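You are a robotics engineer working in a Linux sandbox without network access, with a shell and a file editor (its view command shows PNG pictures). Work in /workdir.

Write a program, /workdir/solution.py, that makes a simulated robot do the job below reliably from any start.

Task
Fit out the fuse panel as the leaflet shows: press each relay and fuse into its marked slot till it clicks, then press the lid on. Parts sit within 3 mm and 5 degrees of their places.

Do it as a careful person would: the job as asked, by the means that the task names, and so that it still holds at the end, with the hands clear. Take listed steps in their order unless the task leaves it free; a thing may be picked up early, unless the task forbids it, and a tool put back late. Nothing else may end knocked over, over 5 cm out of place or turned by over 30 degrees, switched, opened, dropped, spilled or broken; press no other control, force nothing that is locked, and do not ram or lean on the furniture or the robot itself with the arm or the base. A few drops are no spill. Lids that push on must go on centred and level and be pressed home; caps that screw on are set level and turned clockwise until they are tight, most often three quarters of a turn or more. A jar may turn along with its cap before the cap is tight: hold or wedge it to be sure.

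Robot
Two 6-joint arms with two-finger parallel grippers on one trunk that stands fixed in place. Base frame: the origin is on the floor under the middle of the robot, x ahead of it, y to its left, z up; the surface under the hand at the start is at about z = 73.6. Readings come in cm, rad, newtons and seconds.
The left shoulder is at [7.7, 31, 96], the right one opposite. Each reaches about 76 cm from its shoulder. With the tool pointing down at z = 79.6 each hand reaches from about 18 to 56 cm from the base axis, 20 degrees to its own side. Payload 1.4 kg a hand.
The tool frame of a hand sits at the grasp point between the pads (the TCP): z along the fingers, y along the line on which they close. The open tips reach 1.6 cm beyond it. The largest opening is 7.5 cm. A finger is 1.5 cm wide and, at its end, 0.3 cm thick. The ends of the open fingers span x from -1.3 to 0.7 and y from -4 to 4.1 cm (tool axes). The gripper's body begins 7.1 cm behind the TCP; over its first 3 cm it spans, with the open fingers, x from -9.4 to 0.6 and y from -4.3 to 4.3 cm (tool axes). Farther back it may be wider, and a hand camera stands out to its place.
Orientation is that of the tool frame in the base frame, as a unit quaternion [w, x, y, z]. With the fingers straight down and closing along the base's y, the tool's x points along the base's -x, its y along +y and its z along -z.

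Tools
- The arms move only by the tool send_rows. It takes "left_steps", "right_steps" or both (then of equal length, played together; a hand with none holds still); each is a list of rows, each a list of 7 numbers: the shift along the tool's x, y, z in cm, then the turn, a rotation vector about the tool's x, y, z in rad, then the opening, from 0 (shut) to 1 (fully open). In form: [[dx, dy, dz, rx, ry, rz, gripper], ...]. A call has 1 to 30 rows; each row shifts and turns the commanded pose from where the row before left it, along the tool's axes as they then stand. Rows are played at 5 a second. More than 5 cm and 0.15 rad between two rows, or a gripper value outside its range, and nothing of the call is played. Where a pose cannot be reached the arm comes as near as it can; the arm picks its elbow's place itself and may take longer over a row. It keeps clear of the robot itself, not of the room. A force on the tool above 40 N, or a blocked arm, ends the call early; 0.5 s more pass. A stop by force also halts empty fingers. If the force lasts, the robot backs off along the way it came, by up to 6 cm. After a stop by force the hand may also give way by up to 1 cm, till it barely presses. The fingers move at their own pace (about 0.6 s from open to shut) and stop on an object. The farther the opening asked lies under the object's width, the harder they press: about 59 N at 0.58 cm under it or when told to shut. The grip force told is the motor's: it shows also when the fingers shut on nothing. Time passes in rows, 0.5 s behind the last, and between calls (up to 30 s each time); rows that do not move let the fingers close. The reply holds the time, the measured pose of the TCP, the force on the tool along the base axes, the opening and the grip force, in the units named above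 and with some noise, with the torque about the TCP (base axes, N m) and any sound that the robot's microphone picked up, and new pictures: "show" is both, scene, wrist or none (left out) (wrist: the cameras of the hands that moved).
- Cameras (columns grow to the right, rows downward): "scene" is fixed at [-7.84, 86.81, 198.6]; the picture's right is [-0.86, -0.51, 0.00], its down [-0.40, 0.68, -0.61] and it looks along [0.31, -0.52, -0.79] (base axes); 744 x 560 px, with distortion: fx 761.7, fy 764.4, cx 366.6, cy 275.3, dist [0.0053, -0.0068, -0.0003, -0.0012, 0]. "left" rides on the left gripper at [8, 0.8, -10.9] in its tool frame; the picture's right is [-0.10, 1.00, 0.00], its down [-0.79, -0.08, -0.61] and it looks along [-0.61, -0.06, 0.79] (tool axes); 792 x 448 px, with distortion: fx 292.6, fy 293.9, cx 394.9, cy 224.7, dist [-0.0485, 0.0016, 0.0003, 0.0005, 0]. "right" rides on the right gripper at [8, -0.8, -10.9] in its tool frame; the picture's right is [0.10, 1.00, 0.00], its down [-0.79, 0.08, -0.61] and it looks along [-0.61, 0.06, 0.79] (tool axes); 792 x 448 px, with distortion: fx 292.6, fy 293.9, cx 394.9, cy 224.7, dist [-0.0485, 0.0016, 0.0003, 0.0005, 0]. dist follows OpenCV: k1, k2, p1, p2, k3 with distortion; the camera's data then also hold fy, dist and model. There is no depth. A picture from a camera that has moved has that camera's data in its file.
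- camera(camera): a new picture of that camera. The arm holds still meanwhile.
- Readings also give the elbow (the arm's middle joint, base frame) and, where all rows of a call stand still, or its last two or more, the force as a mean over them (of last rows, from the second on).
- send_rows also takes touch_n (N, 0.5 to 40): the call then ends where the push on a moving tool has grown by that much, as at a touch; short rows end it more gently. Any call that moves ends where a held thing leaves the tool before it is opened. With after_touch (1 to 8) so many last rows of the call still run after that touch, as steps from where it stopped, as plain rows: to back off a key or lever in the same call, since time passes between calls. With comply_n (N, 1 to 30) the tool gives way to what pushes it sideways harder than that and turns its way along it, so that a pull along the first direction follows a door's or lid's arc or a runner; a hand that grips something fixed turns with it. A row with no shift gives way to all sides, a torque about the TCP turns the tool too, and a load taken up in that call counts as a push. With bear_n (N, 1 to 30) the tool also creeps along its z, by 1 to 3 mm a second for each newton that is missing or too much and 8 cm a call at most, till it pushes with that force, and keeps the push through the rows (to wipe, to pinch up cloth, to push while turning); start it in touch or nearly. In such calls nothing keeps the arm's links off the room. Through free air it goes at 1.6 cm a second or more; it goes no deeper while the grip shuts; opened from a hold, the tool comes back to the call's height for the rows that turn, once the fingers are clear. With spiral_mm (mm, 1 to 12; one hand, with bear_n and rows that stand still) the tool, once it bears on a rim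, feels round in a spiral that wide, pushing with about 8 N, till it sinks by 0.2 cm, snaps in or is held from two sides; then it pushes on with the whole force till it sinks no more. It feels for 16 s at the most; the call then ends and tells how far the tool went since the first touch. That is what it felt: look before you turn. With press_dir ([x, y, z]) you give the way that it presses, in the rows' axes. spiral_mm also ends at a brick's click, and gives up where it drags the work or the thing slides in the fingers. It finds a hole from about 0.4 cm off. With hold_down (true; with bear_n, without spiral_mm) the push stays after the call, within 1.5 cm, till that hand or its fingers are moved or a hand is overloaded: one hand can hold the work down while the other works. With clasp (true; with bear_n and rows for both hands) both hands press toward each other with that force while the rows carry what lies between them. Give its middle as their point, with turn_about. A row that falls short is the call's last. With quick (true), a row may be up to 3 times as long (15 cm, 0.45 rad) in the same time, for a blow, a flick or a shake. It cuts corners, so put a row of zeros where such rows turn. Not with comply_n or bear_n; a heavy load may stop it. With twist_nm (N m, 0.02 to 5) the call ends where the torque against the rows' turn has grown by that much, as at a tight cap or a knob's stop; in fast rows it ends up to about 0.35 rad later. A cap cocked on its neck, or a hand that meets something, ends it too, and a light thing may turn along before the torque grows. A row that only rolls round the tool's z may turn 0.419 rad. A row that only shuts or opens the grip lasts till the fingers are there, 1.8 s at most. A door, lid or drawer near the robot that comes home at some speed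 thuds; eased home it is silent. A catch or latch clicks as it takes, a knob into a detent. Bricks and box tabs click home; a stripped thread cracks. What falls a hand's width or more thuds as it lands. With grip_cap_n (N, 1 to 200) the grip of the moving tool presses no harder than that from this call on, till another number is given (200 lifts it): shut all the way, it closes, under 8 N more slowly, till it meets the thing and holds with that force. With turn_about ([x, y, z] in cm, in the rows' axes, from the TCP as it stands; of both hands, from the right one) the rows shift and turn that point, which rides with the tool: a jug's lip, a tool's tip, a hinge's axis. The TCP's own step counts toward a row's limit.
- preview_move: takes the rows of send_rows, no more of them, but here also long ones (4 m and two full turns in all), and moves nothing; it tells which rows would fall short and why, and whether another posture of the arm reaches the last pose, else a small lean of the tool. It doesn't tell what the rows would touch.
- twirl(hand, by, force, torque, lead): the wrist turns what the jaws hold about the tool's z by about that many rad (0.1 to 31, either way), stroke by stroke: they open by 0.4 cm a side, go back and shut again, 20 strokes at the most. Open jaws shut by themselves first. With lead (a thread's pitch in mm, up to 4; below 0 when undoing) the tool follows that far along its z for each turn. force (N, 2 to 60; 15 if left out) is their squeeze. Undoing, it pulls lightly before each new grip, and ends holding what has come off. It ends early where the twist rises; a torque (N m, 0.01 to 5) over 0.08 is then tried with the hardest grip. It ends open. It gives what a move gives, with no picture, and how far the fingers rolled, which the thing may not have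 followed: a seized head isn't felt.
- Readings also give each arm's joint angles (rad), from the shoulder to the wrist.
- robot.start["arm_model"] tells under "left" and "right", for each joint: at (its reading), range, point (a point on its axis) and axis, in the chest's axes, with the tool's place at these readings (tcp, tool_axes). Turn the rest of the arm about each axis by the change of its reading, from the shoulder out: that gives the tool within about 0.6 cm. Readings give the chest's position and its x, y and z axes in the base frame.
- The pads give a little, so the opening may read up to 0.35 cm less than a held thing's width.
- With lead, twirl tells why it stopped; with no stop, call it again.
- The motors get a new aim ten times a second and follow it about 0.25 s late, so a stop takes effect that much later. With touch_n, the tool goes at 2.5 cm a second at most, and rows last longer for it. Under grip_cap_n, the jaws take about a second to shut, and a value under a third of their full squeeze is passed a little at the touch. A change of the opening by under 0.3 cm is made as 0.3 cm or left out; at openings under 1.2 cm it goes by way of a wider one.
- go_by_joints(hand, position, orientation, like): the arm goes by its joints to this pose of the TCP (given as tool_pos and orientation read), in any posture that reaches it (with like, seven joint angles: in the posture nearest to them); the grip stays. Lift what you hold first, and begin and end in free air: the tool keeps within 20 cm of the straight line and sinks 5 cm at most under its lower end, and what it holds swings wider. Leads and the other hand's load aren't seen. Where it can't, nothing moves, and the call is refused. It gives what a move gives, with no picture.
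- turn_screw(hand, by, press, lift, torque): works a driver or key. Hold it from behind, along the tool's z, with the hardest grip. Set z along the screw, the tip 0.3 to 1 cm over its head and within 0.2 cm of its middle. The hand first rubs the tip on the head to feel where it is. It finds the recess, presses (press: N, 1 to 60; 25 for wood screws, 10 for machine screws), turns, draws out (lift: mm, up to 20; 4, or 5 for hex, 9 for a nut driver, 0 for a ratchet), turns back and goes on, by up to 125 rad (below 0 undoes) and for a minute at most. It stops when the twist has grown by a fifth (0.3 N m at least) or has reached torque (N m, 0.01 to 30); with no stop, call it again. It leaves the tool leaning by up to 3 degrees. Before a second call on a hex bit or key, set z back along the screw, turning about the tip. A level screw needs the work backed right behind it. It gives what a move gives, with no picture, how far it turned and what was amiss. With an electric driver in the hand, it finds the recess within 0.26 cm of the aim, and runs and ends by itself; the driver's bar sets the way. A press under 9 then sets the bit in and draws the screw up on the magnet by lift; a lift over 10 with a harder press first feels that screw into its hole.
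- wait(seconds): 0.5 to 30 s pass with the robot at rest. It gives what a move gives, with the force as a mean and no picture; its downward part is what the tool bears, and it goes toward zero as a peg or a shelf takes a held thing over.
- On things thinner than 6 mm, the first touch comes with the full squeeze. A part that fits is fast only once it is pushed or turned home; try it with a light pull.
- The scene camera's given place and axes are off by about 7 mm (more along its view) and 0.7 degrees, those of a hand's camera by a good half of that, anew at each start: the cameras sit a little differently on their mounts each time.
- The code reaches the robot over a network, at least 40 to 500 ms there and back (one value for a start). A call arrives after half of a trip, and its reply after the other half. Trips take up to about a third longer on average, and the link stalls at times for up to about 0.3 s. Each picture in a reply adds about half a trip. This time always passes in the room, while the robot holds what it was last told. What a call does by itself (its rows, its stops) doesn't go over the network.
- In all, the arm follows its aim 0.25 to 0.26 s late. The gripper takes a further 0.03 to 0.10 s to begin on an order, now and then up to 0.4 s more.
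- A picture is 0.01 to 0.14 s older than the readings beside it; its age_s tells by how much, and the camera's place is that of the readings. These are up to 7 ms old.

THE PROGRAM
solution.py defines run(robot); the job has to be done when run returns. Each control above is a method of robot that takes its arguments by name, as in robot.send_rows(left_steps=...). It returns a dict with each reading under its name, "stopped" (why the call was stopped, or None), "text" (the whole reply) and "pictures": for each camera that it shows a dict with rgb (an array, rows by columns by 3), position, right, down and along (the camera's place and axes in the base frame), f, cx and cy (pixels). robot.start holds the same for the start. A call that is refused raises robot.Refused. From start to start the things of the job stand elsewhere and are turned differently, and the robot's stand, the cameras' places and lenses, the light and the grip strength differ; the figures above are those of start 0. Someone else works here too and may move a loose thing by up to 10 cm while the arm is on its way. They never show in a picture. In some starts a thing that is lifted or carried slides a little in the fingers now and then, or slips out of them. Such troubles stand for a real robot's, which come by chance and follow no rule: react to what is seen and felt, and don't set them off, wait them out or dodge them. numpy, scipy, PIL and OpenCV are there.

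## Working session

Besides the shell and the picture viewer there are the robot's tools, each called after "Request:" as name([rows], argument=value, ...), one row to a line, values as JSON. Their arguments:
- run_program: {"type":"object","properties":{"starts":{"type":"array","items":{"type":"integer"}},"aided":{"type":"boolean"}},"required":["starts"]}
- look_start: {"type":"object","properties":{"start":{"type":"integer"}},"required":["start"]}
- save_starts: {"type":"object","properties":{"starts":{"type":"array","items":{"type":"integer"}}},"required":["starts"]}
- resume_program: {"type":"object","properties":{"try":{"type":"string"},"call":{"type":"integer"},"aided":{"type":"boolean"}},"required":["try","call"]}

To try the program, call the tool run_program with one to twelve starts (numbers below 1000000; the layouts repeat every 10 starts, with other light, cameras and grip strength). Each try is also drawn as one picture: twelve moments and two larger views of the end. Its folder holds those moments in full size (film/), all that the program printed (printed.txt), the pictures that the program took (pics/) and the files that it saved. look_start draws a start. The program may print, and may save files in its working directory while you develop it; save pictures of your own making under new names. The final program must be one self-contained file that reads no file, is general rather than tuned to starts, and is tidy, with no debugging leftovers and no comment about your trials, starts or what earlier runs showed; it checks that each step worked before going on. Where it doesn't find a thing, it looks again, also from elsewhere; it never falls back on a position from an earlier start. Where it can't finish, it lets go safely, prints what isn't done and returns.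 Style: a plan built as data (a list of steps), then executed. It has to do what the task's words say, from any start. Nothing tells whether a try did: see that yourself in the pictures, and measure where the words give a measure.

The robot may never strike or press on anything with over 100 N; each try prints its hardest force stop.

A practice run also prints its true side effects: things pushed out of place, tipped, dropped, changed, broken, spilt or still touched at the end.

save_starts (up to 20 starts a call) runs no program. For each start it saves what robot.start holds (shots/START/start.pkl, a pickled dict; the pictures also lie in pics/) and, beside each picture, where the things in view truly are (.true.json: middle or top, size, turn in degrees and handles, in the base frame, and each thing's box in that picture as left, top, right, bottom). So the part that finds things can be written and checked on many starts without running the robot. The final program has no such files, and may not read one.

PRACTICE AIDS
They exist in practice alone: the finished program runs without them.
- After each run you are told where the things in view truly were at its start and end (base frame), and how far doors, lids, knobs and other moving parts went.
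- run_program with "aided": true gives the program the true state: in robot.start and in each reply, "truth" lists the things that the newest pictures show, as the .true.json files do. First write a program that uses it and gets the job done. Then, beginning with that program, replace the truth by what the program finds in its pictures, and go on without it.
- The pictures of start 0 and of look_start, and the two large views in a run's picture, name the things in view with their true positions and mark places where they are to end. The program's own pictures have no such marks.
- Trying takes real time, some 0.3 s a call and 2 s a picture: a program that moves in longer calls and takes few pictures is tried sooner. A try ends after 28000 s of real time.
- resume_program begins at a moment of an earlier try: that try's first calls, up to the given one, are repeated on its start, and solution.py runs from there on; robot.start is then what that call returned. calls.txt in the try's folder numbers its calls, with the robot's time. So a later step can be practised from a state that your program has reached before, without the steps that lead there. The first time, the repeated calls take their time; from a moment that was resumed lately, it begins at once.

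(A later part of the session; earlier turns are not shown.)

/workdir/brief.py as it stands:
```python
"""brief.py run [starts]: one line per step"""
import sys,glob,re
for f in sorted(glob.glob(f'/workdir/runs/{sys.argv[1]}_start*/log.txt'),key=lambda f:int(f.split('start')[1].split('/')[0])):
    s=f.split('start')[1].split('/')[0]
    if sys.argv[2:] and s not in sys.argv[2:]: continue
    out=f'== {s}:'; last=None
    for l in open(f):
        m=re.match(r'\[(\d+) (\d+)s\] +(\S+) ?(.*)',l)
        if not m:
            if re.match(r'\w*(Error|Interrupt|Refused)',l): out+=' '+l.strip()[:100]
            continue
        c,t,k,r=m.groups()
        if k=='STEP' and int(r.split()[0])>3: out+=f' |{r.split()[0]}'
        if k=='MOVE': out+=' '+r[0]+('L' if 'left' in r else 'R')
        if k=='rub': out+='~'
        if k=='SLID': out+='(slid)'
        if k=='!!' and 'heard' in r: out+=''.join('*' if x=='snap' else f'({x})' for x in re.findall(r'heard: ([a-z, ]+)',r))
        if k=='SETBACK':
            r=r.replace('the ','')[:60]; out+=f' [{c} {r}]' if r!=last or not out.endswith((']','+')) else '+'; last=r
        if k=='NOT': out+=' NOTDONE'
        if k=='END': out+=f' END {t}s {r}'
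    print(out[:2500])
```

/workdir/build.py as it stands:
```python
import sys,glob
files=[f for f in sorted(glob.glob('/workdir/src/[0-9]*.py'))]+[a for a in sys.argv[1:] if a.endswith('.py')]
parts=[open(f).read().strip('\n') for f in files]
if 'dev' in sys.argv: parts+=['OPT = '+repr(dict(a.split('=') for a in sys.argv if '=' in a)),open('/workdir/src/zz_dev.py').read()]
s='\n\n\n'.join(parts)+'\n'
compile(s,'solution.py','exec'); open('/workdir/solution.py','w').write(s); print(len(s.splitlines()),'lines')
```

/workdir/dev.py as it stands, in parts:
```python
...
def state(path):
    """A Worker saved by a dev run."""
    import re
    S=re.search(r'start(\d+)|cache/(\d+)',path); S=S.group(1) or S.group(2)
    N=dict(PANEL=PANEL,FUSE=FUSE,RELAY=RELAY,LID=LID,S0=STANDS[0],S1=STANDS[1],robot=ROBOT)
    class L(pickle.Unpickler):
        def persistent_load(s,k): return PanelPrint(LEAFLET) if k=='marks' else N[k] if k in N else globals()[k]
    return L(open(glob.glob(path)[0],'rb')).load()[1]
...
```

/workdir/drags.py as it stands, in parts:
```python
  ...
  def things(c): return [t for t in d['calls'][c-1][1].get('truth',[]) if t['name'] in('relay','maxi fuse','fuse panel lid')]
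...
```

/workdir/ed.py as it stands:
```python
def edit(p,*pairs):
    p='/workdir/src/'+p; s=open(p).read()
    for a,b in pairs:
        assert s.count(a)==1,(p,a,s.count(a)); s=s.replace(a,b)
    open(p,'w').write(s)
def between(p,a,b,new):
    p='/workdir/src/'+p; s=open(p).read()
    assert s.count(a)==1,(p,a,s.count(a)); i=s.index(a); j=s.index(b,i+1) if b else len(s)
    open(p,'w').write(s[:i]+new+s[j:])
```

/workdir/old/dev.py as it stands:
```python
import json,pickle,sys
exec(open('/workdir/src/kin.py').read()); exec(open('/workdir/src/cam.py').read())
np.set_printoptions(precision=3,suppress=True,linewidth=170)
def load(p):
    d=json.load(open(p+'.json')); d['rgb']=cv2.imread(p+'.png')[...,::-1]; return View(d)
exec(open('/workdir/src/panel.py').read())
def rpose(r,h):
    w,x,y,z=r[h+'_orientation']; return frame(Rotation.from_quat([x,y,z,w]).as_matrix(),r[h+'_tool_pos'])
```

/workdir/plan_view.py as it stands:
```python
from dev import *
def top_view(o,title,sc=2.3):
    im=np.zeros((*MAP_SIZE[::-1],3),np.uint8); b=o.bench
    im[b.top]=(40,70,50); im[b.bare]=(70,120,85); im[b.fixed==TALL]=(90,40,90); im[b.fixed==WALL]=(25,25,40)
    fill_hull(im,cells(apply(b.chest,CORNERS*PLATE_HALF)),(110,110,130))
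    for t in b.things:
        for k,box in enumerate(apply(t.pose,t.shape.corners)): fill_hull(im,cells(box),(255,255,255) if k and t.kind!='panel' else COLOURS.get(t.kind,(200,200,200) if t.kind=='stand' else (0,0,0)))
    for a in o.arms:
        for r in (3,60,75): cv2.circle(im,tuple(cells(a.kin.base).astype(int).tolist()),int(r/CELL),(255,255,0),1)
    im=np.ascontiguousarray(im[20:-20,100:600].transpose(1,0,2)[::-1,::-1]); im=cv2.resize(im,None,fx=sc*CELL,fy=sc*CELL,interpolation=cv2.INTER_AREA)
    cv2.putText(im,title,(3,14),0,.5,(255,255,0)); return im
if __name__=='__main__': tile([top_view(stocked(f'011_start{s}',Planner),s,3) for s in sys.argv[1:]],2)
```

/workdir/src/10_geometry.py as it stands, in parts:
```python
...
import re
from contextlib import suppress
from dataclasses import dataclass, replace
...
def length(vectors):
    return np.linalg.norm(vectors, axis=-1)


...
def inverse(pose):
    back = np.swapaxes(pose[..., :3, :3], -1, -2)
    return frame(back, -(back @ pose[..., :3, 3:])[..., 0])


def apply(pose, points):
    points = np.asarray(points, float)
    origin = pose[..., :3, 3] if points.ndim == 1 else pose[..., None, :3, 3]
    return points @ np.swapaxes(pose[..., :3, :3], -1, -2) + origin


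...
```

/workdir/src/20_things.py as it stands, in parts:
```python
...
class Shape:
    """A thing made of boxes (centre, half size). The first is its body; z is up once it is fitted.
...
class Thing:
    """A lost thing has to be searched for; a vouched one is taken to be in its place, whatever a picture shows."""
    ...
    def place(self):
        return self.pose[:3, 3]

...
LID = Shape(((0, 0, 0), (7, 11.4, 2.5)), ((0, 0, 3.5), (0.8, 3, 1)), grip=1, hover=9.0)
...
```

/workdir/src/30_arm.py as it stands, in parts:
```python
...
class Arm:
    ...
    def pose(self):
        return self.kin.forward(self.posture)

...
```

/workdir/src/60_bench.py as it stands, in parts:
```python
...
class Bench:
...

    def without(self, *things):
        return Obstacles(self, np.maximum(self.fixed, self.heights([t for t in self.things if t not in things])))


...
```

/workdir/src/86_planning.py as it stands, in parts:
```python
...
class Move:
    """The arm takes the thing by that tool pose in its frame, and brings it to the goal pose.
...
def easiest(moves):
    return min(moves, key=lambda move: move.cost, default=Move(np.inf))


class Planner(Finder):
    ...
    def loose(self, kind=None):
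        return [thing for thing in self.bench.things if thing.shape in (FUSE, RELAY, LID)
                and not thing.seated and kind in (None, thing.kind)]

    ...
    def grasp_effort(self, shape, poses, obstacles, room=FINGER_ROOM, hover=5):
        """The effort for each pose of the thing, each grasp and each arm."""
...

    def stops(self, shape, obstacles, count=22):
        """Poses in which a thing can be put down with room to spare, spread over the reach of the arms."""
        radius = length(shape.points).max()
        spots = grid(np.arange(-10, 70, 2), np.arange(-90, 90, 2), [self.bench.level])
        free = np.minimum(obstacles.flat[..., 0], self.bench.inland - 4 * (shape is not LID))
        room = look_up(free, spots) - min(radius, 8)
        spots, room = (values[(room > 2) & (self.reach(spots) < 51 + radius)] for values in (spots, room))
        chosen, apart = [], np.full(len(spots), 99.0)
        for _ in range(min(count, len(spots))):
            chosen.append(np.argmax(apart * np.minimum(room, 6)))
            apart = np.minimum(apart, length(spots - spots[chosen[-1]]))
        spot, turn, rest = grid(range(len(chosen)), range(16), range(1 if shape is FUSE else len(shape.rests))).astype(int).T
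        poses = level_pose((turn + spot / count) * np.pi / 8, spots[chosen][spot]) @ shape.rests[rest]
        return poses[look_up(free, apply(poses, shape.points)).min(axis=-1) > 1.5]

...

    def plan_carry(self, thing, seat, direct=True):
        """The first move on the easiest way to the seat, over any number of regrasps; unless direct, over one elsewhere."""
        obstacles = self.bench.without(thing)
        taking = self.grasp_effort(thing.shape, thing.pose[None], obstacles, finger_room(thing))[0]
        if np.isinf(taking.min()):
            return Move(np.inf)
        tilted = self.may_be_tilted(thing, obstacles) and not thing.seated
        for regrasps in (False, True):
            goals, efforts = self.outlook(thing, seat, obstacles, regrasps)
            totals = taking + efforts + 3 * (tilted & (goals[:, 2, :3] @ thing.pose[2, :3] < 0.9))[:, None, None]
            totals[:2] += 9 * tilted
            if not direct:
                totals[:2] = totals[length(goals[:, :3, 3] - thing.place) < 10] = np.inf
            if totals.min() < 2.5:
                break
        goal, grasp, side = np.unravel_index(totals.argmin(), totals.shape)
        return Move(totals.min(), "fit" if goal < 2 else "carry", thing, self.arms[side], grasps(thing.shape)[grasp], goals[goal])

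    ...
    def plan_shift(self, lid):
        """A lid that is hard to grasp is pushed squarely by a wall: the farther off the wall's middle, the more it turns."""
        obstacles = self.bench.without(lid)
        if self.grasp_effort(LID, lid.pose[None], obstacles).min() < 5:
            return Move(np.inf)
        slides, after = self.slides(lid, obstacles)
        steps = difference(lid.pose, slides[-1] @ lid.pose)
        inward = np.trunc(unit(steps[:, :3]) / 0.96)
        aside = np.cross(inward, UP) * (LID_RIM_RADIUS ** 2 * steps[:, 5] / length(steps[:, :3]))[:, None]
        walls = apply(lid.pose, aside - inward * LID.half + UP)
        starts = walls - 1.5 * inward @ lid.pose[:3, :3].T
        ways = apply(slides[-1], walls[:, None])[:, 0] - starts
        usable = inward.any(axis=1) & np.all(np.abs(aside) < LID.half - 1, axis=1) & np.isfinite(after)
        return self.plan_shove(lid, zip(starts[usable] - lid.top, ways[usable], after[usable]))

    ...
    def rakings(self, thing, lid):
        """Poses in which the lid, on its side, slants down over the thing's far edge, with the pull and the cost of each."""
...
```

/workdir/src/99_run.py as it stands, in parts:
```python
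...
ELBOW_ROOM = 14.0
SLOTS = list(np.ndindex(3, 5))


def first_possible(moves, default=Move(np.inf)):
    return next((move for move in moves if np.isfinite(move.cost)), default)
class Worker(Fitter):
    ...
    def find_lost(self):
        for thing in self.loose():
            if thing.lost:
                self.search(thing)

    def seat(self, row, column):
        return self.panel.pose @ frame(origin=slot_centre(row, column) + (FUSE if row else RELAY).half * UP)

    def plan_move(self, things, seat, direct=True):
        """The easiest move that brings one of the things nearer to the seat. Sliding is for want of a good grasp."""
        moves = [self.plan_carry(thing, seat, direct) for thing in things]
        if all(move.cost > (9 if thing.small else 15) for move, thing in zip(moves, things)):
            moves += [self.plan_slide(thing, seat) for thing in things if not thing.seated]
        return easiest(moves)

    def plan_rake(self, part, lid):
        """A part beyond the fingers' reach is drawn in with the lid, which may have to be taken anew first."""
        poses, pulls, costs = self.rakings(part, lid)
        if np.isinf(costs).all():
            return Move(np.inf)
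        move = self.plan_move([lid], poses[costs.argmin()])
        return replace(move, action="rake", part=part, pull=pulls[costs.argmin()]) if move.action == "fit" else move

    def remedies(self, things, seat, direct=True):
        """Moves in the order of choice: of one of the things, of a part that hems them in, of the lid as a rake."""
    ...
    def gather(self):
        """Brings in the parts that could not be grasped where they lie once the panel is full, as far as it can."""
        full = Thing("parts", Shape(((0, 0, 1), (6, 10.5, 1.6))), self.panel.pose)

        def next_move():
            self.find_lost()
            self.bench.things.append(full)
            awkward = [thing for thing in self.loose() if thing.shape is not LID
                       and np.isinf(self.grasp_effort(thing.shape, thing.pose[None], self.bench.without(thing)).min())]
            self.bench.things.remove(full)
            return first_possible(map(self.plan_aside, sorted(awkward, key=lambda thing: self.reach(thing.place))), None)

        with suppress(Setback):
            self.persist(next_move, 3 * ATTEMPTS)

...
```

```bash
cat /tmp/bash_jobs.1000/08ea62b625c3/stdout
```

```text
s0 55s  20:fr(53,53|2)
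s20 74s  20:fr(64,64|5)
s11 56s  20:fr(48,48|1)
s2 57s  20:fr(53,53|1)
s3 63s  20:fr(42,42|1)
s43 77s  20:fr(48,48|1)
s83 70s  20:fr(42,42|1)
s14 66s  20:sr(35,35|7) 20:cr(53,53|3) 20:fl(42,42|1)
s64 54s  20:fr(57,57|2)
s4 58s  20:fl(61,61|5)
s5 59s  20:fr(42,42|1)
s15 86s  20:fr(57,57|3)
s45 88s  20:fr(42,42|1)
s6 58s  20:fr(53,53|1)
s16 67s  20:fr(57,57|2)
s7 57s  20:fr(53,53|1)
s18 58s  20:fr(42,42|1)
s9 54s  20:fr(61,61|4)
s79 45s  20:fr(48,48|1)
s19 66s  20:sr(25,25|5) 20:cr(57,57|4) 20:fl(53,53|1)
57 117s  4:sr(35,35|8) 4:rl(53,-37|3)[50 20:fr(64,64|4)
12 124s  4:rl(53,-37|3)[30 4:rl(53,-37|5)[50 4:rr(61,-29|5)[60 20:fl(61,61|4)
s28 127s  4:rl(53,-37|5)[20 4:rl(53,-37|3)[50 4:rl(64,-26|6)[50 4:rl(57,-33|5)[60 20:fl(53,53|1)
8 148s  12:rl(64,-26|6)[50 14:rl(61,-29|6)[60 18:rl(61,-29|3)[50 19:FAIL 20:fr(61,61|4)
s80 82s  4:rr(61,-29|4)[50 20:fr(53,53|1)
s1 78s  4:rr(61,-29|4)[40 4:rr(57,-33|4)[30 4:rr(64,-26|11)[50 4:rr(53,-37|3)[50 20:fr(42,42|1)
```

```bash
cd /workdir && head -22 src/10_geometry.py && python3 - <<'E'
from ed import *
edit('10_geometry.py',("from contextlib import suppress","from contextlib import contextmanager, suppress"))
edit('60_bench.py',('''    def without(self, *things):''','''    @contextmanager
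    def imagined(self, more=(), less=()):
        """For planning ahead: the bench as it would be with more or fewer things on it."""
        things, self.things = self.things, [thing for thing in (*self.things, *more) if thing not in less]
        try:
            yield
        finally:
            self.things = things

    def without(self, *things):'''))
edit('99_run.py',('''        move = self.plan_move([lid], poses[costs.argmin()])
        return replace(''','''        move = self.plan_move([lid], poses[costs.argmin()])
        if np.isinf(move.cost):
            return self.plan_clearing(lid, poses[costs.argmin()])
        return replace('''),
('''    def plan_rake(self, part, lid):''','''    def plan_clearing(self, lid, pose):
        """Takes away a part that lies where the lid would have to be put down on its way to that pose."""
        parts = [thing for thing in self.loose() if thing.small]
        with self.bench.imagined(less=parts):
            move = self.plan_carry(lid, pose)
        if np.isinf(move.cost):
            return move
        under = [part for part in parts if np.all(np.abs(apply(inverse(move.goal), part.place)) < LID_ROOM.half + 2)]
        with self.bench.imagined(more=[Thing("room", LID_ROOM, move.goal)]):
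            return self.plan_move(under, self.seat(1, 2), direct=False)

    def plan_rake(self, part, lid):'''),
('''        full = Thing("parts", Shape(((0, 0, 1), (6, 10.5, 1.6))), self.panel.pose)

        def next_move():
            self.find_lost()
            self.bench.things.append(full)
            awkward = [thing for thing in self.loose() if thing.shape is not LID
                       and np.isinf(self.grasp_effort(thing.shape, thing.pose[None], self.bench.without(thing)).min())]
            self.bench.things.remove(full)
''','''        def next_move():
            self.find_lost()
            with self.bench.imagined(more=[Thing("parts", FITTED_PARTS, self.panel.pose)]):
                awkward = [thing for thing in self.loose() if thing.small and np.isinf(self.least_effort(thing))]
'''),
("SLOTS = list(np.ndindex(3, 5))\n","SLOTS = list(np.ndindex(3, 5))\nFITTED_PARTS = Shape(((0, 0, 1), (6, 10.5, 1.6)))\nLID_ROOM = Shape(((0, 0, 0), (12, 14, 0.5)))\n"),
("< LID_ROOM.half + 2)]","< LID_ROOM.half + 2.5)]"))
edit('86_planning.py',('''        obstacles = self.bench.without(lid)
        if self.grasp_effort(LID, lid.pose[None], obstacles).min() < 5:
            return Move(np.inf)
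        slides, after = self.slides(lid, obstacles)
''','''        if self.least_effort(lid) < 5:
            return Move(np.inf)
        slides, after = self.slides(lid, self.bench.without(lid))
'''),('''    def stops(self, shape''','''    def least_effort(self, thing):
        return self.grasp_effort(thing.shape, thing.pose[None], self.bench.without(thing)).min()

    def stops(self, shape'''))
E
timeout 570 python3 t4.py 8 s28
```

```text
"""Fits out the fuse panel: the relays, the two rows of fuses, then the lid.

Lengths are in cm, angles in rad, forces in N. A pose is a 4 x 4 matrix in the base frame.
"""
import re
from contextlib import suppress
from dataclasses import dataclass, replace
from itertools import product

import cv2
import numpy as np
from scipy.optimize import least_squares
from scipy.spatial.transform import Rotation

# ---------------------------------------------------------------- geometry

UP = np.array([0.0, 0.0, 1.0])
CORNERS = np.array(list(product((-1.0, 1.0), repeat=3)))


class Setback(Exception):
    """A step did not work out; looking again and planning anew may help."""
s28 126s 197 MB 19 [] 55 moves 4:dl[60 d14 r0.0] 4:dr(37,37|9)[61 d14 r0.0] 4:dl(25,25|9)[70 d10 r0.7] 4:cr(53,53|9) 4:rl(53,-37|5)[20 A 76>70 sl0.30] 4:dl(25,25|10)[70 d7 r0.7] 4:rl(53,-37|3)[50 A 78>72 sl0.55] 4:dl(29,29|17)[72 d7 r0.8] 4:dl(29,29|16)[72 d14 r0.8] 4:dl[61 d14 r0.0] 4:rl(64,-26|6)[50 A 81>71 sl0.30] 4:dl(25,25|15)[71 d14 r0.7] 4:dl(25,25|16)[72 d10 r0.7] 4:dl(25,25|16)[71 d14 r0.7] 4:dl(25,25|8)[69 d14 r0.7] 4:rl(57,-33|5)[60 A 81>69 sl0.30] 4:dl(25,25|15)[69 d14 r0.7] 4:dl(25,25|16)[70 d10 r0.7] 4:dl(29,29|16)[72 d14 r0.8] 4:dl(37,37|7)[60 d14 r0.0] 7:cr(47,47|10) 7:cr(-40,50|7) 8:cl(48,-42|9) 9:cr(-12,-12|12) 9:cr(-40,50|10) 9:cl(50,-40|8) 9:fl(-26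,64|6) 20:fl(53,53|1)
8 175s 191 MB 19 ['MAIN', 'PUMP'] 49 moves 4:cr(42,42|9) 4:dl(37,37|8)[62 d14 r0.0] 4:dl(25,25|13)[71 d4 r0.7] 5:cl(48,-42|7) 6:cl(-37,53|9) 6:fl(-26,64|4) 7:cr(47,47|11) 7:cr(-40,50|9) 7:fr(-26,64|5) 8:cr(48,-42|7) 12:cr(53,53|8) 12:cr(34,34|6) 12:cr(34,34|8) 12:rl(64,-26|6)[50 A 82>72 sl0.30] 12:dl(29,29|17)[72 d14 r0.8] 12:dl(37,37|8)[58 d10 r0.0] 14:rl(61,-29|6)[60 A 81>72 sl0.30] 14:dl(25,25|16)[72 d7 r0.7] 14:dl(25,25|8)[69 d14 r0.7] 18:rl(61,-29|3)[50 A 77>68 sl0.55] 18:dl(20,20|16)[68 d10 r0.7] 18:dl(25,25|13)[70 d5 r0.7] 19:cr(34,34|7) 19:FAIL 20:fr(61,61|4)
```

```bash
cd /workdir && cat > /tmp/a.py <<'E'
from plan_view import *
W=state('runs/036_start8/state5_*.pkl'); lid=W.loose('lid')[0]
t=[t for t in W.loose('20 A') if t.place[0]>70][0]
poses,pulls,costs=W.rakings(t,lid); pose=poses[costs.argmin()]
parts=[t for t in W.loose() if t.small]
with W.bench.imagined(less=parts):
    m=W.plan_carry(lid,pose)
print(m.cost,m.action,m.goal,[(p.kind,apply(inverse(m.goal),p.place)[:2]) for p in parts if length(p.place-m.goal[:3,3])<25])
m=W.plan_clearing(lid,pose); print(m.cost,m.action,m.thing and m.thing.place,m.goal)
E
python3 - < /tmp/a.py
```

```text
6.815277888513414 carry [[ 0.94  0.35  0.   42.  ]
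 [-0.35  0.94  0.    0.  ]
 [ 0.    0.    1.   77.21]
 [ 0.    0.    0.    1.  ]] [('20 A', array([-5.35, 17.58])), ('30 A', array([10.84, 10.37])), ('40 A', array([ 11.31, -11.43])), ('FAN', array([ 4.9 , -0.11])), ('FAN', array([  0.87, -14.7 ])), ('PUMP', array([16.49, -9.45])), ('30 A', array([ 4.68, 16.52]))]
inf  None None
```

```bash
cd /workdir && python3 - <<'E'
from ed import *
between('99_run.py','''        under = [part for part in parts''','''    def plan_rake(''','''        room = apply(move.goal, 0.6 * LID.points)
        return easiest(self.plan_carry(part, self.seat(1, 2), False, room) for part in parts if length(room - part.place).min() < 9)

''')
edit('99_run.py',("LID_ROOM = Shape(((0, 0, 0), (12, 14, 0.5)))\n",""))
edit('86_planning.py',('''    def plan_carry(self, thing, seat, direct=True):
        """The first move on the easiest way to the seat, over any number of regrasps; unless direct, over one elsewhere."""
''','''    def plan_carry(self, thing, seat, direct=True, shunned=()):
        """The first move on the easiest way to the seat, over any number of regrasps.

        Unless it is direct, this move puts the thing down away from its present place and from the shunned ones.
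        """
'''),("totals[length(goals[:, :3, 3] - thing.place) < 10] = np.inf","totals[length(goals[:, None, :3, 3] - [thing.place, *shunned]).min(axis=1) < 10] = np.inf"))
E
timeout 570 python3 t4.py 8
```

```text
8 136s 191 MB 19 ['MAIN', 'PUMP'] 54 moves 4:cr(42,42|9) 4:dl(37,37|8)[62 d14 r0.0] 4:dl(25,25|13)[71 d4 r0.7] 4:cr(53,53|7) 4:rl(53,-37|3)[50 A 77>70 sl0.55] 4:dl(25,25|16)[70 d14 r0.7] 4:dl(37,37|8)[62 d14 r0.0] 4:rl(-34,56|4)[20 A 78>71 sl0.55] 4:dl(25,25|11)[71 d7 r0.7] 4:rl(53,-37|6)[60 A 81>71 sl0.30] 4:dl(25,25|17)[71 d14 r0.7] 4:dl(25,25|16)[69 d14 r0.7] 4:dl(37,37|8)[56 d14 r0.0] 4:rl(61,-29|6)[50 A 82>72 sl0.30] 4:dl(25,25|16)[72 d14 r0.7] 4:dl(25,25|16)[71 d14 r0.7] 4:dl(25,25|12)[68 d14 r0.7] 5:cl(48,-42|8) 6:cl(48,-42|9) 6:fl(-26,64|4) 7:cr(47,47|11) 7:cr(-40,50|9) 7:fr(-26,64|5) 8:cr(48,-42|7) 20:fr(61,61|4)
```

```bash
cd /workdir && python3 build.py dev cache=1 cap=3800 setbacks=30 && rm -rf old/src_ctx12 && cp -r src old/src_ctx12
```

```text
2357 lines
```

Request:
run_program(starts=[57,12,8,14,19,20,102,105,107,108])

```text
start 57: the program ran to its end; ended at 3806 s after 1166 calls; force stops 0; side effects: none; picture: runs/037_start57/film.png
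truly, at the start (base frame, cm): relay middle [54.0, -10.2, 76.1], turned 97.0 degrees; relay middle [49.1, -32.9, 76.1], turned 173.0 degrees; relay middle [47.4, -24.4, 76.1], turned 0.0 degrees; relay middle [62.6, -45.4, 76.1], turned -142.0 degrees; relay middle [53.9, 4.0, 76.1], turned -126.0 degrees; maxi fuse middle [53.4, 16.8, 75.2], turned 148.0 degrees; maxi fuse middle [53.3, 46.3, 75.2], turned -29.0 degrees; maxi fuse middle [74.5, 41.3, 75.2], turned 107.0 degrees; maxi fuse middle [41.1, 18.3, 75.2], turned 20.0 degrees; maxi fuse middle [54.6, -2.1, 75.2], turned 26.0 degrees; maxi fuse middle [69.9, 21.4, 75.2], turned 74.0 degrees; maxi fuse middle [51.0, 27.2, 75.2], turned 117.0 degrees; maxi fuse middle [69.6, 47.4, 75.2], turned 157.0 degrees; maxi fuse middle [78.3, 11.8, 75.2], turned 62.0 degrees; maxi fuse middle [42.4, 12.7, 75.2], turned 58.0 degrees; fuse panel lid middle [79.2, -31.8, 78.2], turned -67.0 degrees
truly, at the end (base frame, cm): relay middle [69.9, 10.9, 79.5], turned -81.0 degrees; relay middle [70.6, 6.6, 79.5], turned 99.0 degrees; relay middle [71.3, 2.2, 79.6], turned 99.0 degrees; relay middle [72.7, -6.5, 79.5], turned 99.0 degrees; relay middle [72.0, -2.1, 79.6], turned 99.0 degrees; maxi fuse middle [68.3, -7.2, 79.3], turned 99.0 degrees; maxi fuse middle [67.6, -2.8, 79.3], turned 99.0 degrees; maxi fuse middle [67.0, 1.5, 79.3], turned 99.0 degrees; maxi fuse middle [66.3, 5.9, 79.3], turned 99.0 degrees; maxi fuse middle [65.6, 10.3, 79.4], turned 99.0 degrees; maxi fuse middle [61.2, 9.5, 79.3], turned 99.0 degrees; maxi fuse middle [61.9, 5.2, 79.3], turned 99.0 degrees; maxi fuse middle [62.6, 0.8, 79.3], turned -81.0 degrees; maxi fuse middle [78.3, 11.8, 75.2], turned 62.0 degrees; fuse panel lid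 middle [79.0, -28.0, 78.2], turned -73.0 degrees; relay stand middle [64.2, -29.3, 75.6], turned -81.0 degrees
olution.py", line 2253, in note
    if os.path.exists('/workdir/STOP') or r['clock'] > s.start['clock'] + float(OPT.get('cap', 2400)) or len(SETBACKS) > int(OPT.get('setbacks', 20)): raise KeyboardInterrupt
                                                                                                                                                       ^^^^^^^^^^^^^^^^^^^^^^^
KeyboardInterrupt

start 12: the program ran to its end; ended at 2167 s after 860 calls; force stops 0; side effects: none; picture: runs/037_start12/film.png
truly, at the start (base frame, cm): relay middle [45.0, -19.6, 76.4], turned -12.0 degrees; relay middle [63.4, -12.4, 76.6], turned -88.0 degrees; relay middle [46.3, -29.2, 76.4], turned -85.0 degrees; relay middle [50.6, 3.6, 76.4], turned 49.0 degrees; relay middle [47.3, -3.3, 76.4], turned -63.0 degrees; maxi fuse middle [82.2, -4.0, 75.4], turned -4.0 degrees; maxi fuse middle [69.7, 19.4, 75.4], turned 167.0 degrees; maxi fuse middle [85.7, 32.3, 75.4], turned -97.0 degrees; maxi fuse middle [76.1, 27.5, 75.4], turned 154.0 degrees; maxi fuse middle [52.7, 11.6, 75.4], turned 102.0 degrees; maxi fuse middle [41.7, 10.3, 75.4], turned 3.0 degrees; maxi fuse middle [78.4, 14.1, 75.4], turned -16.0 degrees; maxi fuse middle [56.0, 19.4, 75.4], turned 96.0 degrees; maxi fuse middle [76.0, 22.1, 75.4], turned 175.0 degrees; maxi fuse middle [41.9, 44.1, 75.4], turned -27.0 degrees; fuse panel lid middle [79.0, -29.8, 78.5], turned 96.0 degrees
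truly, at the end (base frame, cm): relay middle [70.3, 11.4, 79.7], turned -88.0 degrees; relay middle [70.5, 7.0, 79.7], turned 92.0 degrees; maxi fuse middle [66.0, 11.3, 79.5], turned 92.0 degrees; maxi fuse middle [66.4, -2.0, 79.5], turned 92.0 degrees; maxi fuse middle [66.1, 6.9, 79.5], turned 92.0 degrees; maxi fuse middle [66.5, -6.4, 79.5], turned 92.0 degrees; maxi fuse middle [66.2, 2.4, 79.5], turned 92.0 degrees; fuse panel lid middle [66.2, 2.5, 81.3], turned 91.0 degrees

start 8: the program ran to its end; ended at 2055 s after 826 calls; force stops 0; side effects: none; picture: runs/037_start8/film.png
truly, at the start (base frame, cm): relay middle [62.7, -17.9, 75.9], turned -46.0 degrees; relay middle [46.4, -2.4, 75.9], turned -97.0 degrees; relay middle [68.1, -50.8, 75.9], turned -10.0 degrees; relay middle [54.6, -14.8, 75.9], turned -18.0 degrees; relay middle [49.4, -28.7, 75.9], turned -71.0 degrees; maxi fuse middle [86.5, 23.8, 75.0], turned 17.0 degrees; maxi fuse middle [47.9, -14.7, 75.0], turned 95.0 degrees; maxi fuse middle [82.5, 30.7, 75.0], turned 43.0 degrees; maxi fuse middle [76.0, 16.6, 75.0], turned -124.0 degrees; maxi fuse middle [56.0, 20.8, 75.0], turned -104.0 degrees; maxi fuse middle [80.7, 7.3, 75.0], turned -125.0 degrees; maxi fuse middle [65.0, 13.4, 75.2], turned 44.0 degrees; maxi fuse middle [55.9, 6.5, 75.0], turned -18.0 degrees; maxi fuse middle [86.6, 15.2, 75.0], turned 180.0 degrees; maxi fuse middle [43.3, 18.9, 75.0], turned -21.0 degrees; fuse panel lid middle [73.3, -30.6, 78.0], turned 87.0 degrees
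truly, at the end (base frame, cm): relay middle [71.8, 7.0, 79.4], turned 88.0 degrees; relay middle [71.6, 2.6, 79.4], turned 88.0 degrees; relay middle [71.5, -1.8, 79.3], turned 88.0 degrees; relay middle [71.3, -6.2, 79.4], turned 88.0 degrees; relay middle [71.2, -10.6, 79.3], turned -92.0 degrees; maxi fuse middle [67.4, 7.2, 79.1], turned 88.0 degrees; maxi fuse middle [66.9, -6.1, 79.1], turned 88.0 degrees; maxi fuse middle [62.5, -5.9, 79.1], turned 88.0 degrees; maxi fuse middle [67.2, 2.8, 79.1], turned 88.0 degrees; maxi fuse middle [66.7, -10.5, 79.1], turned 88.0 degrees; maxi fuse middle [63.0, 7.3, 79.1], turned 88.0 degrees; maxi fuse middle [62.7, -1.5, 79.1], turned 88.0 degrees; maxi fuse middle [62.8, 2.9, 79.1], turned 88.0 degrees; maxi fuse middle [67.1, -1.6, 79.1], turned 88.0 degrees; maxi fuse middle [62.3, -10.3, 79.1], turned 88.0 degrees; fuse panel lid middle [67.1, -1.6, 80.9], turned 88.0 degrees

start 14: the program ran to its end; ended at 1650 s after 655 calls; force stops 0; side effects: none; picture: runs/037_start14/film.png
truly, at the start (base frame, cm): relay middle [61.2, -24.4, 75.5], turned -150.0 degrees; relay middle [59.5, 5.4, 75.5], turned 91.0 degrees; relay middle [50.1, 7.2, 75.8], turned -61.0 degrees; relay middle [39.1, -12.5, 75.5], turned 53.0 degrees; relay middle [35.3, 13.0, 75.5], turned -123.0 degrees; maxi fuse middle [54.0, 46.6, 74.6], turned -128.0 degrees; maxi fuse middle [41.9, 8.2, 74.6], turned -168.0 degrees; maxi fuse middle [34.6, 19.7, 74.6], turned -11.0 degrees; maxi fuse middle [24.1, 41.0, 74.6], turned -115.0 degrees; maxi fuse middle [64.3, 28.3, 74.6], turned 4.0 degrees; maxi fuse middle [29.7, 31.6, 74.6], turned -37.0 degrees; maxi fuse middle [64.8, 56.4, 74.6], turned -52.0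 degrees; maxi fuse middle [60.3, 63.2, 74.6], turned -103.0 degrees; maxi fuse middle [36.1, 34.9, 74.6], turned 113.0 degrees; maxi fuse middle [36.7, 26.8, 74.6], turned -159.0 degrees; fuse panel lid middle [76.7, -10.9, 77.6], turned -50.0 degrees
truly, at the end (base frame, cm): maxi fuse middle [48.4, 13.4, 78.7], turned 105.0 degrees; maxi fuse middle [45.0, 26.2, 78.7], turned 105.0 degrees; maxi fuse middle [46.2, 21.9, 78.7], turned 105.0 degrees; maxi fuse middle [47.3, 17.7, 78.7], turned 105.0 degrees; fuse panel lid middle [50.4, 23.0, 80.5], turned 105.0 degrees; fuse stand middle [41.3, 51.6, 75.0], turned -75.0 degrees

start 19: the program ran to its end; ended at 1536 s after 586 calls; force stops 0; side effects: none; picture: runs/037_start19/film.png
truly, at the start (base frame, cm): relay middle [35.5, -18.9, 75.6], turned 26.0 degrees; relay middle [68.5, 9.4, 75.6], turned 136.0 degrees; relay middle [60.8, -19.9, 75.6], turned 13.0 degrees; relay middle [67.4, 18.1, 75.6], turned -8.0 degrees; relay middle [40.9, 0.0, 75.6], turned 15.0 degrees; maxi fuse middle [32.4, 17.8, 74.6], turned 128.0 degrees; maxi fuse middle [63.6, 25.0, 74.6], turned -169.0 degrees; maxi fuse middle [60.8, 43.4, 74.6], turned -80.0 degrees; maxi fuse middle [34.7, 24.4, 74.6], turned 99.0 degrees; maxi fuse middle [37.7, 10.3, 74.6], turned -55.0 degrees; maxi fuse middle [34.8, 32.1, 74.6], turned 153.0 degrees; maxi fuse middle [33.7, 45.8, 74.6], turned 160.0 degrees; maxi fuse middle [53.6, 52.8, 74.6], turned 19.0 degrees; maxi fuse middle [64.7, 32.5, 74.6], turned 68.0 degrees; maxi fuse middle [39.8, 19.3, 74.6], turned 39.0 degrees; fuse panel lid middle [78.8, -20.2, 77.7], turned -142.0 degrees
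truly, at the end (base frame, cm): relay middle [55.8, 23.5, 79.0], turned 101.0 degrees; relay middle [56.7, 19.2, 79.0], turned 101.0 degrees; relay middle [57.5, 14.9, 79.0], turned -79.0 degrees; relay middle [59.3, 6.2, 79.0], turned -79.0 degrees; relay middle [58.4, 10.6, 79.0], turned -79.0 degrees; maxi fuse middle [54.9, 5.4, 78.7], turned 101.0 degrees; maxi fuse middle [54.1, 9.7, 78.7], turned 101.0 degrees; maxi fuse middle [53.2, 14.0, 78.7], turned 101.0 degrees; maxi fuse middle [52.4, 18.3, 78.8], turned 101.0 degrees; maxi fuse middle [51.5, 22.7, 78.8], turned 101.0 degrees; maxi fuse middle [48.9, 13.2, 78.7], turned 101.0 degrees; maxi fuse middle [49.8, 8.8, 78.7], turned 101.0 degrees; maxi fuse middle [50.6, 4.5, 78.7], turned 101.0 degrees; fuse panel lid middle [78.8, -20.2, 77.7], turned -142.0 degrees; fuse stand middle [45.9, 43.1, 75.1], turned -79.0 degrees
Not done: press the lid on (it is out of sight or reach).

start 20: the program ran to its end; ended at 1582 s after 614 calls; force stops 0; side effects: none; picture: runs/037_start20/film.png
truly, at the start (base frame, cm): relay middle [39.7, -37.4, 76.2], turned 27.0 degrees; relay middle [57.3, -38.9, 76.2], turned 147.0 degrees; relay middle [35.1, -19.0, 76.2], turned 5.0 degrees; relay middle [36.6, -58.9, 76.2], turned 79.0 degrees; relay middle [28.4, -37.3, 76.2], turned 34.0 degrees; maxi fuse middle [35.6, 13.7, 75.2], turned -39.0 degrees; maxi fuse middle [65.3, -20.5, 75.2], turned 76.0 degrees; maxi fuse middle [38.3, 21.3, 75.2], turned 20.0 degrees; maxi fuse middle [57.6, 9.0, 75.2], turned 12.0 degrees; maxi fuse middle [33.3, 8.0, 75.2], turned 89.0 degrees; maxi fuse middle [64.8, 3.6, 75.2], turned 125.0 degrees; maxi fuse middle [67.3, -4.5, 75.2],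 turned -127.0 degrees; maxi fuse middle [35.6, -8.5, 75.2], turned 99.0 degrees; maxi fuse middle [58.9, 23.2, 75.2], turned 10.0 degrees; maxi fuse middle [40.4, 28.1, 75.2], turned 60.0 degrees; fuse panel lid middle [74.1, -56.0, 78.3], turned 52.0 degrees
truly, at the end (base frame, cm): relay middle [57.6, -16.7, 79.5], turned 96.0 degrees; relay middle [58.5, -25.4, 79.5], turned 96.0 degrees; relay middle [58.0, -21.0, 79.5], turned -84.0 degrees; maxi fuse middle [53.2, -17.1, 79.3], turned 96.0 degrees; maxi fuse middle [53.7, -21.4, 79.3], turned 96.0 degrees; maxi fuse middle [54.1, -25.8, 79.3], turned 96.0 degrees; maxi fuse middle [49.7, -26.3, 79.3], turned 96.0 degrees; maxi fuse middle [48.9, -17.5, 79.4], turned 96.0 degrees; maxi fuse middle [48.4, -13.2, 79.3], turned 96.0 degrees; maxi fuse middle [49.3, -21.9, 79.3], turned 96.0 degrees; fuse panel lid middle [53.2, -17.1, 81.1], turned 96.0 degrees; relay stand middle [48.8, -47.7, 75.7], turned -84.0 degrees; fuse stand middle [48.7, 12.6, 75.7], turned -84.0 degrees

start 102: the program ran to its end; ended at 1380 s after 579 calls; force stops 0; side effects: none; picture: runs/037_start102/film.png
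truly, at the start (base frame, cm): relay middle [30.8, -45.1, 76.0], turned -12.0 degrees; relay middle [49.2, -37.9, 76.3], turned -88.0 degrees; relay middle [32.1, -54.7, 76.0], turned -85.0 degrees; relay middle [36.4, -21.9, 76.0], turned 49.0 degrees; relay middle [33.1, -28.8, 76.0], turned -63.0 degrees; maxi fuse middle [68.0, -29.5, 75.1], turned -4.0 degrees; maxi fuse middle [55.5, -6.1, 75.1], turned 167.0 degrees; maxi fuse middle [71.5, 6.8, 75.1], turned -97.0 degrees; maxi fuse middle [61.9, 2.0, 75.1], turned 154.0 degrees; maxi fuse middle [38.5, -13.9, 75.1], turned 102.0 degrees; maxi fuse middle [27.5, -15.2, 75.1], turned 3.0 degrees; maxi fuse middle [64.2, -11.4, 75.1], turned -16.0 degrees; maxi fuse middle [41.8, -6.0, 75.1], turned 96.0 degrees; maxi fuse middle [61.8, -3.4, 75.1], turned 175.0 degrees; maxi fuse middle [27.7, 18.6, 75.1], turned -27.0 degrees; fuse panel lid middle [64.8, -55.3, 78.1], turned 96.0 degrees
truly, at the end (base frame, cm): maxi fuse middle [47.4, -14.4, 79.1], turned 92.0 degrees; maxi fuse middle [47.9, -31.9, 79.2], turned 92.0 degrees; fuse panel lid middle [52.0, -23.0, 81.0], turned 92.0 degrees; relay stand middle [45.5, -53.2, 75.5], turned -88.0 degrees

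start 105: the program ran to its end; ended at 1611 s after 687 calls; force stops 0; side effects: none; picture: runs/037_start105/film.png
truly, at the start (base frame, cm): relay middle [53.9, -40.4, 75.8], turned -41.0 degrees; relay middle [40.8, 9.8, 75.8], turned 137.0 degrees; relay middle [31.8, -2.9, 75.8], turned -51.0 degrees; relay middle [67.6, -1.8, 75.8], turned 171.0 degrees; relay middle [47.8, -3.7, 76.1], turned -91.0 degrees; maxi fuse middle [43.2, 16.0, 74.9], turned -68.0 degrees; maxi fuse middle [40.2, -1.4, 74.9], turned 126.0 degrees; maxi fuse middle [42.2, 24.1, 74.9], turned -174.0 degrees; maxi fuse middle [66.9, 27.6, 74.9], turned 17.0 degrees; maxi fuse middle [62.3, 33.4, 74.9], turned 71.0 degrees; maxi fuse middle [37.0, 36.6, 74.9], turned 51.0 degrees; maxi fuse middle [56.0, 27.0, 74.9], turned 61.0 degrees; maxi fuse middle [66.4, 19.7, 74.9], turned -5.0 degrees; maxi fuse middle [73.7, 42.6, 74.9], turned -104.0 degrees; maxi fuse middle [63.7, 42.9, 74.9], turned -44.0 degrees; fuse panel lid middle [59.1, -17.9, 77.9], turned -89.0 degrees
truly, at the end (base frame, cm): relay middle [60.0, 19.8, 79.2], turned -91.0 degrees; relay middle [59.9, 15.4, 79.2], turned -91.0 degrees; relay middle [59.8, 10.9, 79.2], turned 89.0 degrees; relay middle [59.6, 2.2, 79.2], turned -91.0 degrees; relay middle [59.7, 6.6, 79.2], turned -91.0 degrees; maxi fuse middle [55.6, 19.9, 79.1], turned 89.0 degrees; maxi fuse middle [55.5, 15.5, 79.0], turned 89.0 degrees; maxi fuse middle [55.4, 11.1, 79.0], turned 89.0 degrees; maxi fuse middle [55.3, 6.7, 79.0], turned 89.0 degrees; maxi fuse middle [55.2, 2.3, 79.0], turned 89.0 degrees; maxi fuse middle [51.2, 20.0, 79.1], turned 89.0 degrees; maxi fuse middle [51.1, 15.6, 79.0], turned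 89.0 degrees; maxi fuse middle [51.0, 11.2, 79.0], turned 89.0 degrees; maxi fuse middle [50.9, 6.8, 79.0], turned 89.0 degrees; maxi fuse middle [50.8, 2.4, 79.0], turned 89.0 degrees; fuse panel lid middle [55.4, 11.0, 80.8], turned -91.0 degrees

start 107: the program ran to its end; ended at 1225 s after 533 calls; force stops 0; side effects: none; picture: runs/037_start107/film.png
truly, at the start (base frame, cm): relay middle [38.4, -7.6, 75.2], turned 97.0 degrees; relay middle [33.5, -30.3, 75.2], turned 173.0 degrees; relay middle [31.8, -21.8, 75.2], turned 0.0 degrees; relay middle [47.0, -42.8, 75.2], turned -142.0 degrees; relay middle [38.3, 6.6, 75.2], turned -126.0 degrees; maxi fuse middle [37.8, 19.4, 74.2], turned 148.0 degrees; maxi fuse middle [37.7, 48.9, 74.2], turned -29.0 degrees; maxi fuse middle [58.9, 43.9, 74.2], turned 107.0 degrees; maxi fuse middle [25.5, 20.9, 74.2], turned 20.0 degrees; maxi fuse middle [39.0, 0.5, 74.2], turned 26.0 degrees; maxi fuse middle [54.3, 24.0, 74.2], turned 74.0 degrees; maxi fuse middle [35.4, 29.8, 74.2], turned 117.0 degrees; maxi fuse middle [54.0, 50.0, 74.2], turned 157.0 degrees; maxi fuse middle [62.7, 14.4, 74.2], turned 62.0 degrees; maxi fuse middle [26.8, 15.3, 74.2], turned 58.0 degrees; fuse panel lid middle [63.6, -29.2, 77.3], turned -67.0 degrees
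truly, at the end (base frame, cm): maxi fuse middle [48.4, -5.3, 78.3], turned 99.0 degrees; fuse panel lid middle [51.4, 4.2, 80.1], turned -81.0 degrees; fuse stand middle [45.2, 33.6, 74.7], turned -81.0 degrees

start 108: the program ran to its end; ended at 1375 s after 576 calls; force stops 0; side effects: none; picture: runs/037_start108/film.png
truly, at the start (base frame, cm): relay middle [47.5, -22.3, 75.9], turned -46.0 degrees; relay middle [31.2, -6.8, 75.9], turned -97.0 degrees; relay middle [52.9, -55.3, 75.9], turned -10.0 degrees; relay middle [39.4, -19.3, 75.9], turned -18.0 degrees; relay middle [34.2, -33.1, 75.9], turned -71.0 degrees; maxi fuse middle [71.3, 19.3, 74.9], turned 17.0 degrees; maxi fuse middle [32.7, -19.2, 74.9], turned 95.0 degrees; maxi fuse middle [67.3, 26.3, 74.9], turned 43.0 degrees; maxi fuse middle [60.8, 12.2, 74.9], turned -124.0 degrees; maxi fuse middle [40.9, 16.4, 74.9], turned -104.0 degrees; maxi fuse middle [65.6, 2.8, 74.9], turned -125.0 degrees; maxi fuse middle [49.8, 9.0, 75.1], turned 44.0 degrees; maxi fuse middle [40.8, 2.0, 74.9], turned -18.0 degrees; maxi fuse middle [71.4, 10.8, 74.9], turned 180.0 degrees; maxi fuse middle [28.1, 14.5, 74.9], turned -21.0 degrees; fuse panel lid middle [58.1, -35.0, 78.0], turned 87.0 degrees
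truly, at the end (base frame, cm): relay middle [56.5, -1.9, 79.3], turned -92.0 degrees; relay middle [56.6, 2.6, 79.3], turned 88.0 degrees; relay middle [56.3, -6.3, 79.3], turned 88.0 degrees; relay middle [56.1, -10.6, 79.3], turned 88.0 degrees; relay middle [56.0, -15.1, 79.3], turned 88.0 degrees; maxi fuse middle [51.6, -14.9, 79.0], turned 88.0 degrees; maxi fuse middle [52.0, -1.7, 79.0], turned 88.0 degrees; maxi fuse middle [47.3, -10.4, 79.0], turned 88.0 degrees; maxi fuse middle [51.7, -10.5, 79.0], turned 88.0 degrees; maxi fuse middle [52.2, 2.7, 79.0], turned 88.0 degrees; maxi fuse middle [47.2, -14.8, 79.0], turned 88.0 degrees; maxi fuse middle [47.7, -1.6, 79.0], turned 88.0 degrees; maxi fuse middle [47.5, -5.9, 79.0], turned 88.0 degrees; maxi fuse middle [51.9, -6.1, 79.0], turned 88.0 degrees; fuse panel lid middle [51.9, -6.1, 80.8], turned 88.0 degrees; relay stand middle [43.3, -35.8, 75.4], turned -92.0 degrees
```

```bash
cd /workdir && python3 brief.py 037 | sed -E 's/\|[0-9]+ (c[LR] )*f[LR]~\* //g' | cut -c1-600; grep -E "MOVE|SETBACK|STEP|NOT DONE" runs/037_start57/log.txt | cut -c1-130 | sed -n '6,22p'; tail -22 runs/037_start19/log.txt | cut -c1-170; grep -A8 "STEP 20" runs/037_start14/log.txt | cut -c1-150
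```

```text
== 8: |4 cR dL [22 30 A is not where it was] dL cR cR rL dL dL cL rL dL dL rL dL dL dL rL dL dL dL dL [316 left arm stopped: stopped in row 3 (left hand): arm was bloc] [375 left arm stopped: stopped in row 3 (left hand): arm was bloc] [464 right arm stopped: stopped in row 3 (right hand): arm was bl] [654 it is out of sight or reach] NOTDONE |19 dL cR cL fL~* |15 |21 END 2055s real 1985 cpu 182 MB 313
== 12: |4 dL dL [24 40 A is not where it was] dL [41 40 A is not where it was] dL dL dL [75 50 A is not where it was] dL dL dL dL dL dL cR rL dL [186 30 A is not where it was] dL dL rL cL rR dR dR dR |6 dR cR cR fL~* [518 right arm stopped: stopped in row 3 (right hand): arm was bl] |21 END 2167s real 1982 cpu 167 MB 314
== 14: |4 dL dL |6 cR(slid) fL~* |16 cL fL [429 fingers missed 30 A] cL fL~ [463 left arm stopped: out of reach] pL* |20 sR [574 lid is not where it was] sR sR sR sR cR fL~* |21 END 1650s real 1600 cpu 157 MB 356
== 19: |4 dL dL cL dL |5 cR [88 FAN is not where it was] cR fL~* |7 cR fL(slid)(slid) fL~* |8 cL fL(slid) fL~* |9 cL(slid) fL~* |20 sR [580 lid is not where it was]+ NOTDONE |20 [585 it is out of sight or reach] NOTDONE |21 END 1536s real 1563 cpu 154 MB 364
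== 20: |4 cR dL dR [609 right arm stopped: stopped in row 3 (right hand): arm was bl] |21 END 1582s real 1567 cpu 137 MB 364
== 57: |4 dL [11 30 A is not where it was] dL cL sR [43 lid is not where it was] sR sR sR sR sR sR sR sR sR sR sR sR sR sR sR sR sR sR sR sR sR sR sR sR sR sR sR sR sR sR sR sR sR sR sR sR sR sR sR sR sR sR sR sR sR sR sR sR sR sR sR sR sR sR sR sR [529 lid is not where it was] [688 left arm stopped: stopped in row 3 (left hand): arm was bloc] [735 right arm stopped: stopped in row 3 (right hand): arm was bl] |12 cL fR~~* |18 sR sR sR sR sR sR sR sR sR sR sR sR sR sR sR sR sR KeyboardInterrupt END 3805s real 3140 cpu 518 MB 329
== 102: |4 cR dR cR dR [75 60 A is not where it was] dR dR cR dL dL |21 END 1380s real 1420 cpu 126 MB 362
== 105: |4 dL dL [52 30 A is not where it was] dL [67 30 A is not where it was] dL dL [84 30 A is not where it was] dL [99 30 A is not where it was] dL dL dL dR dR dR dL |21 END 1611s real 1587 cpu 165 MB 362
== 107: |4 |21 END 1225s real 1317 cpu 123 MB 367
== 108: |4 dL [52 30 A is not where it was] cL [61 20 A is not where it was] dL dL dL dL |20 fR~~* |21 END 1375s real 1425 cpu 129 MB 355
[40 97s] MOVE shove lid right 7.8 lean 35 35 X [ 78.84 -31.68  77.35] [ 72.76 -25.74  77.35] rest 0
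[43 112s] SETBACK the lid is not where it was
[48 126s] MOVE shove lid right 10.3 lean 35 35 X [ 79.04 -31.91  77.35] [ 72.96 -25.97  77.35] rest 0
[56 159s] MOVE shove lid right 10.0 lean 35 35 X [ 79.07 -31.78  77.35] [ 73.   -25.82  77.35] rest 0
[64 191s] MOVE shove lid right 10.8 lean 35 35 X [ 79.26 -31.62  77.35] [ 73.18 -25.68  77.35] rest 0
[72 224s] MOVE shove lid right 9.9 lean 35 35 X [ 78.98 -31.47  77.35] [ 72.9  -25.52  77.35] rest 0
[81 261s] MOVE shove lid right 10.1 lean 35 35 X [ 79.07 -31.52  77.35] [ 72.98 -25.59  77.35] rest 0
[90 299s] MOVE shove lid right 10.3 lean 35 35 X [ 79.02 -31.21  77.35] [ 72.92 -25.31  77.35] rest 0
[99 334s] MOVE shove lid right 10.0 lean 35 35 X [ 79.12 -31.33  77.35] [ 73.05 -25.37  77.35] rest 0
[108 371s] MOVE shove lid right 9.1 lean 35 35 X [ 78.95 -31.13  77.35] [ 72.92 -25.11  77.35] rest 0
[116 403s] MOVE shove lid right 9.7 lean 35 35 X [ 78.91 -31.3   77.35] [ 72.84 -25.36  77.35] rest 0
[125 439s] MOVE shove lid right 9.2 lean 35 35 X [ 78.91 -31.06  77.35] [ 72.86 -25.07  77.35] rest 0
[133 473s] MOVE shove lid right 9.5 lean 35 35 X [ 78.98 -31.08  77.35] [ 72.91 -25.13  77.35] rest 0
[142 511s] MOVE shove lid right 8.9 lean 35 35 X [ 78.85 -30.78  77.35] [ 72.82 -24.75  77.35] rest 0
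[151 544s] MOVE shove lid right 8.8 lean 35 35 X [ 78.89 -30.63  77.35] [ 72.85 -24.61  77.35] rest 0
[160 580s] MOVE shove lid right 8.8 lean 35 35 X [ 78.78 -30.43  77.35] [ 72.74 -24.43  77.35] rest 0
[169 615s] MOVE shove lid right 8.8 lean 35 35 X [ 78.83 -30.58  77.35] [ 72.78 -24.58  77.35] rest 0
[566 1476s]   picked 2.79 [ 0.16  0.04 -0.05 -0.16 -0.2  -0.  ]
[568 1482s]   seat [ 0.09 -0.07 -0.   -0.02  0.08  0.08]
[570 1486s]     settled [ 0.    0.07 -0.03 -0.12 -0.1   0.04]
[571 1492s]   rub [ 0.1  -0.05] None
[572 1494s]   bear 8.0 0.75 [ 0.2   0.03  0.35 -0.17 -0.57  0.32] [3.4, 2.1, 7.1] None
[573 1495s]   bear 13.0 0.43 [ 0.34  0.23 -0.16  0.15 -1.3   0.24] [-2.3, -3.3, 12.2] None
[574 1497s]   !! None ['heard: snap']
[574 1497s]   bear 18.0 0.17 [ 0.65  0.43 -0.74  0.62 -1.98  0.26] [3.3, 1.9, 14.0] None
[575 1498s]   bear 4 0.07 [ 0.04  0.15 -0.1  -0.13 -0.57 -0.06] [-2.2, -3.9, 4.0] None
[576 1500s]   bear 0.5 0.06 [-0.06  0.13  0.04 -0.32 -0.01 -0.14] [5.0, 4.0, -0.6] None
[578 1503s] STEP 20 press the lid on
[578 1503s] MOVE shove lid right 6.2 lean 25 25  [ 78.52 -20.12  76.87] [ 73.43 -15.34  76.87] rest 0
[580 1511s]     snap 579  [0. 0. 0. 0. 0. 0.] 0.00
[580 1511s] SETBACK the lid is not where it was
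[585 1526s]   spot lid [0.64 1.21 0.04] [ 78.77 -20.28  76.87] 0
[585 1526s] SETBACK the lid is not where it was
[585 1526s] NOT DONE press the lid on the lid is not where it was
[585 1526s] STEP 20 press the lid on
[585 1526s] SETBACK it is out of sight or reach
[585 1526s] NOT DONE press the lid on it is out of sight or reach
[585 1526s] STEP 21 take the hands away
[586 1536s] END real 1563 cpu 154 MB 364
[571 1381s] STEP 20 press the lid on
[571 1381s] MOVE shove lid right 7.1 lean 35 35 X [ 76.41 -10.9   76.82] [68.97 -6.88 76.82] rest 0
[574 1395s]     snap 573  [0. 0. 0. 0. 0. 0.] 0.00
[574 1395s] SETBACK the lid is not where it was
[579 1411s]   spot lid [0.69 1.18 0.04] [ 76.41 -11.1   76.82] 0
[579 1411s] MOVE shove lid right 8.0 lean 35 35 X [ 76.41 -11.1   76.82] [68.97 -7.06 76.82] rest 0
[581 1418s]     snap 580  [0. 0. 0. 0. 0. 0.] 0.00
[587 1439s]   spot lid [0.68 0.95 0.05] [ 76.46 -11.07  76.82] 0
[587 1439s] MOVE shove lid right 8.1 lean 35 35 X [ 76.46 -11.07  76.82] [69.02 -7.07 76.82] rest 0
```

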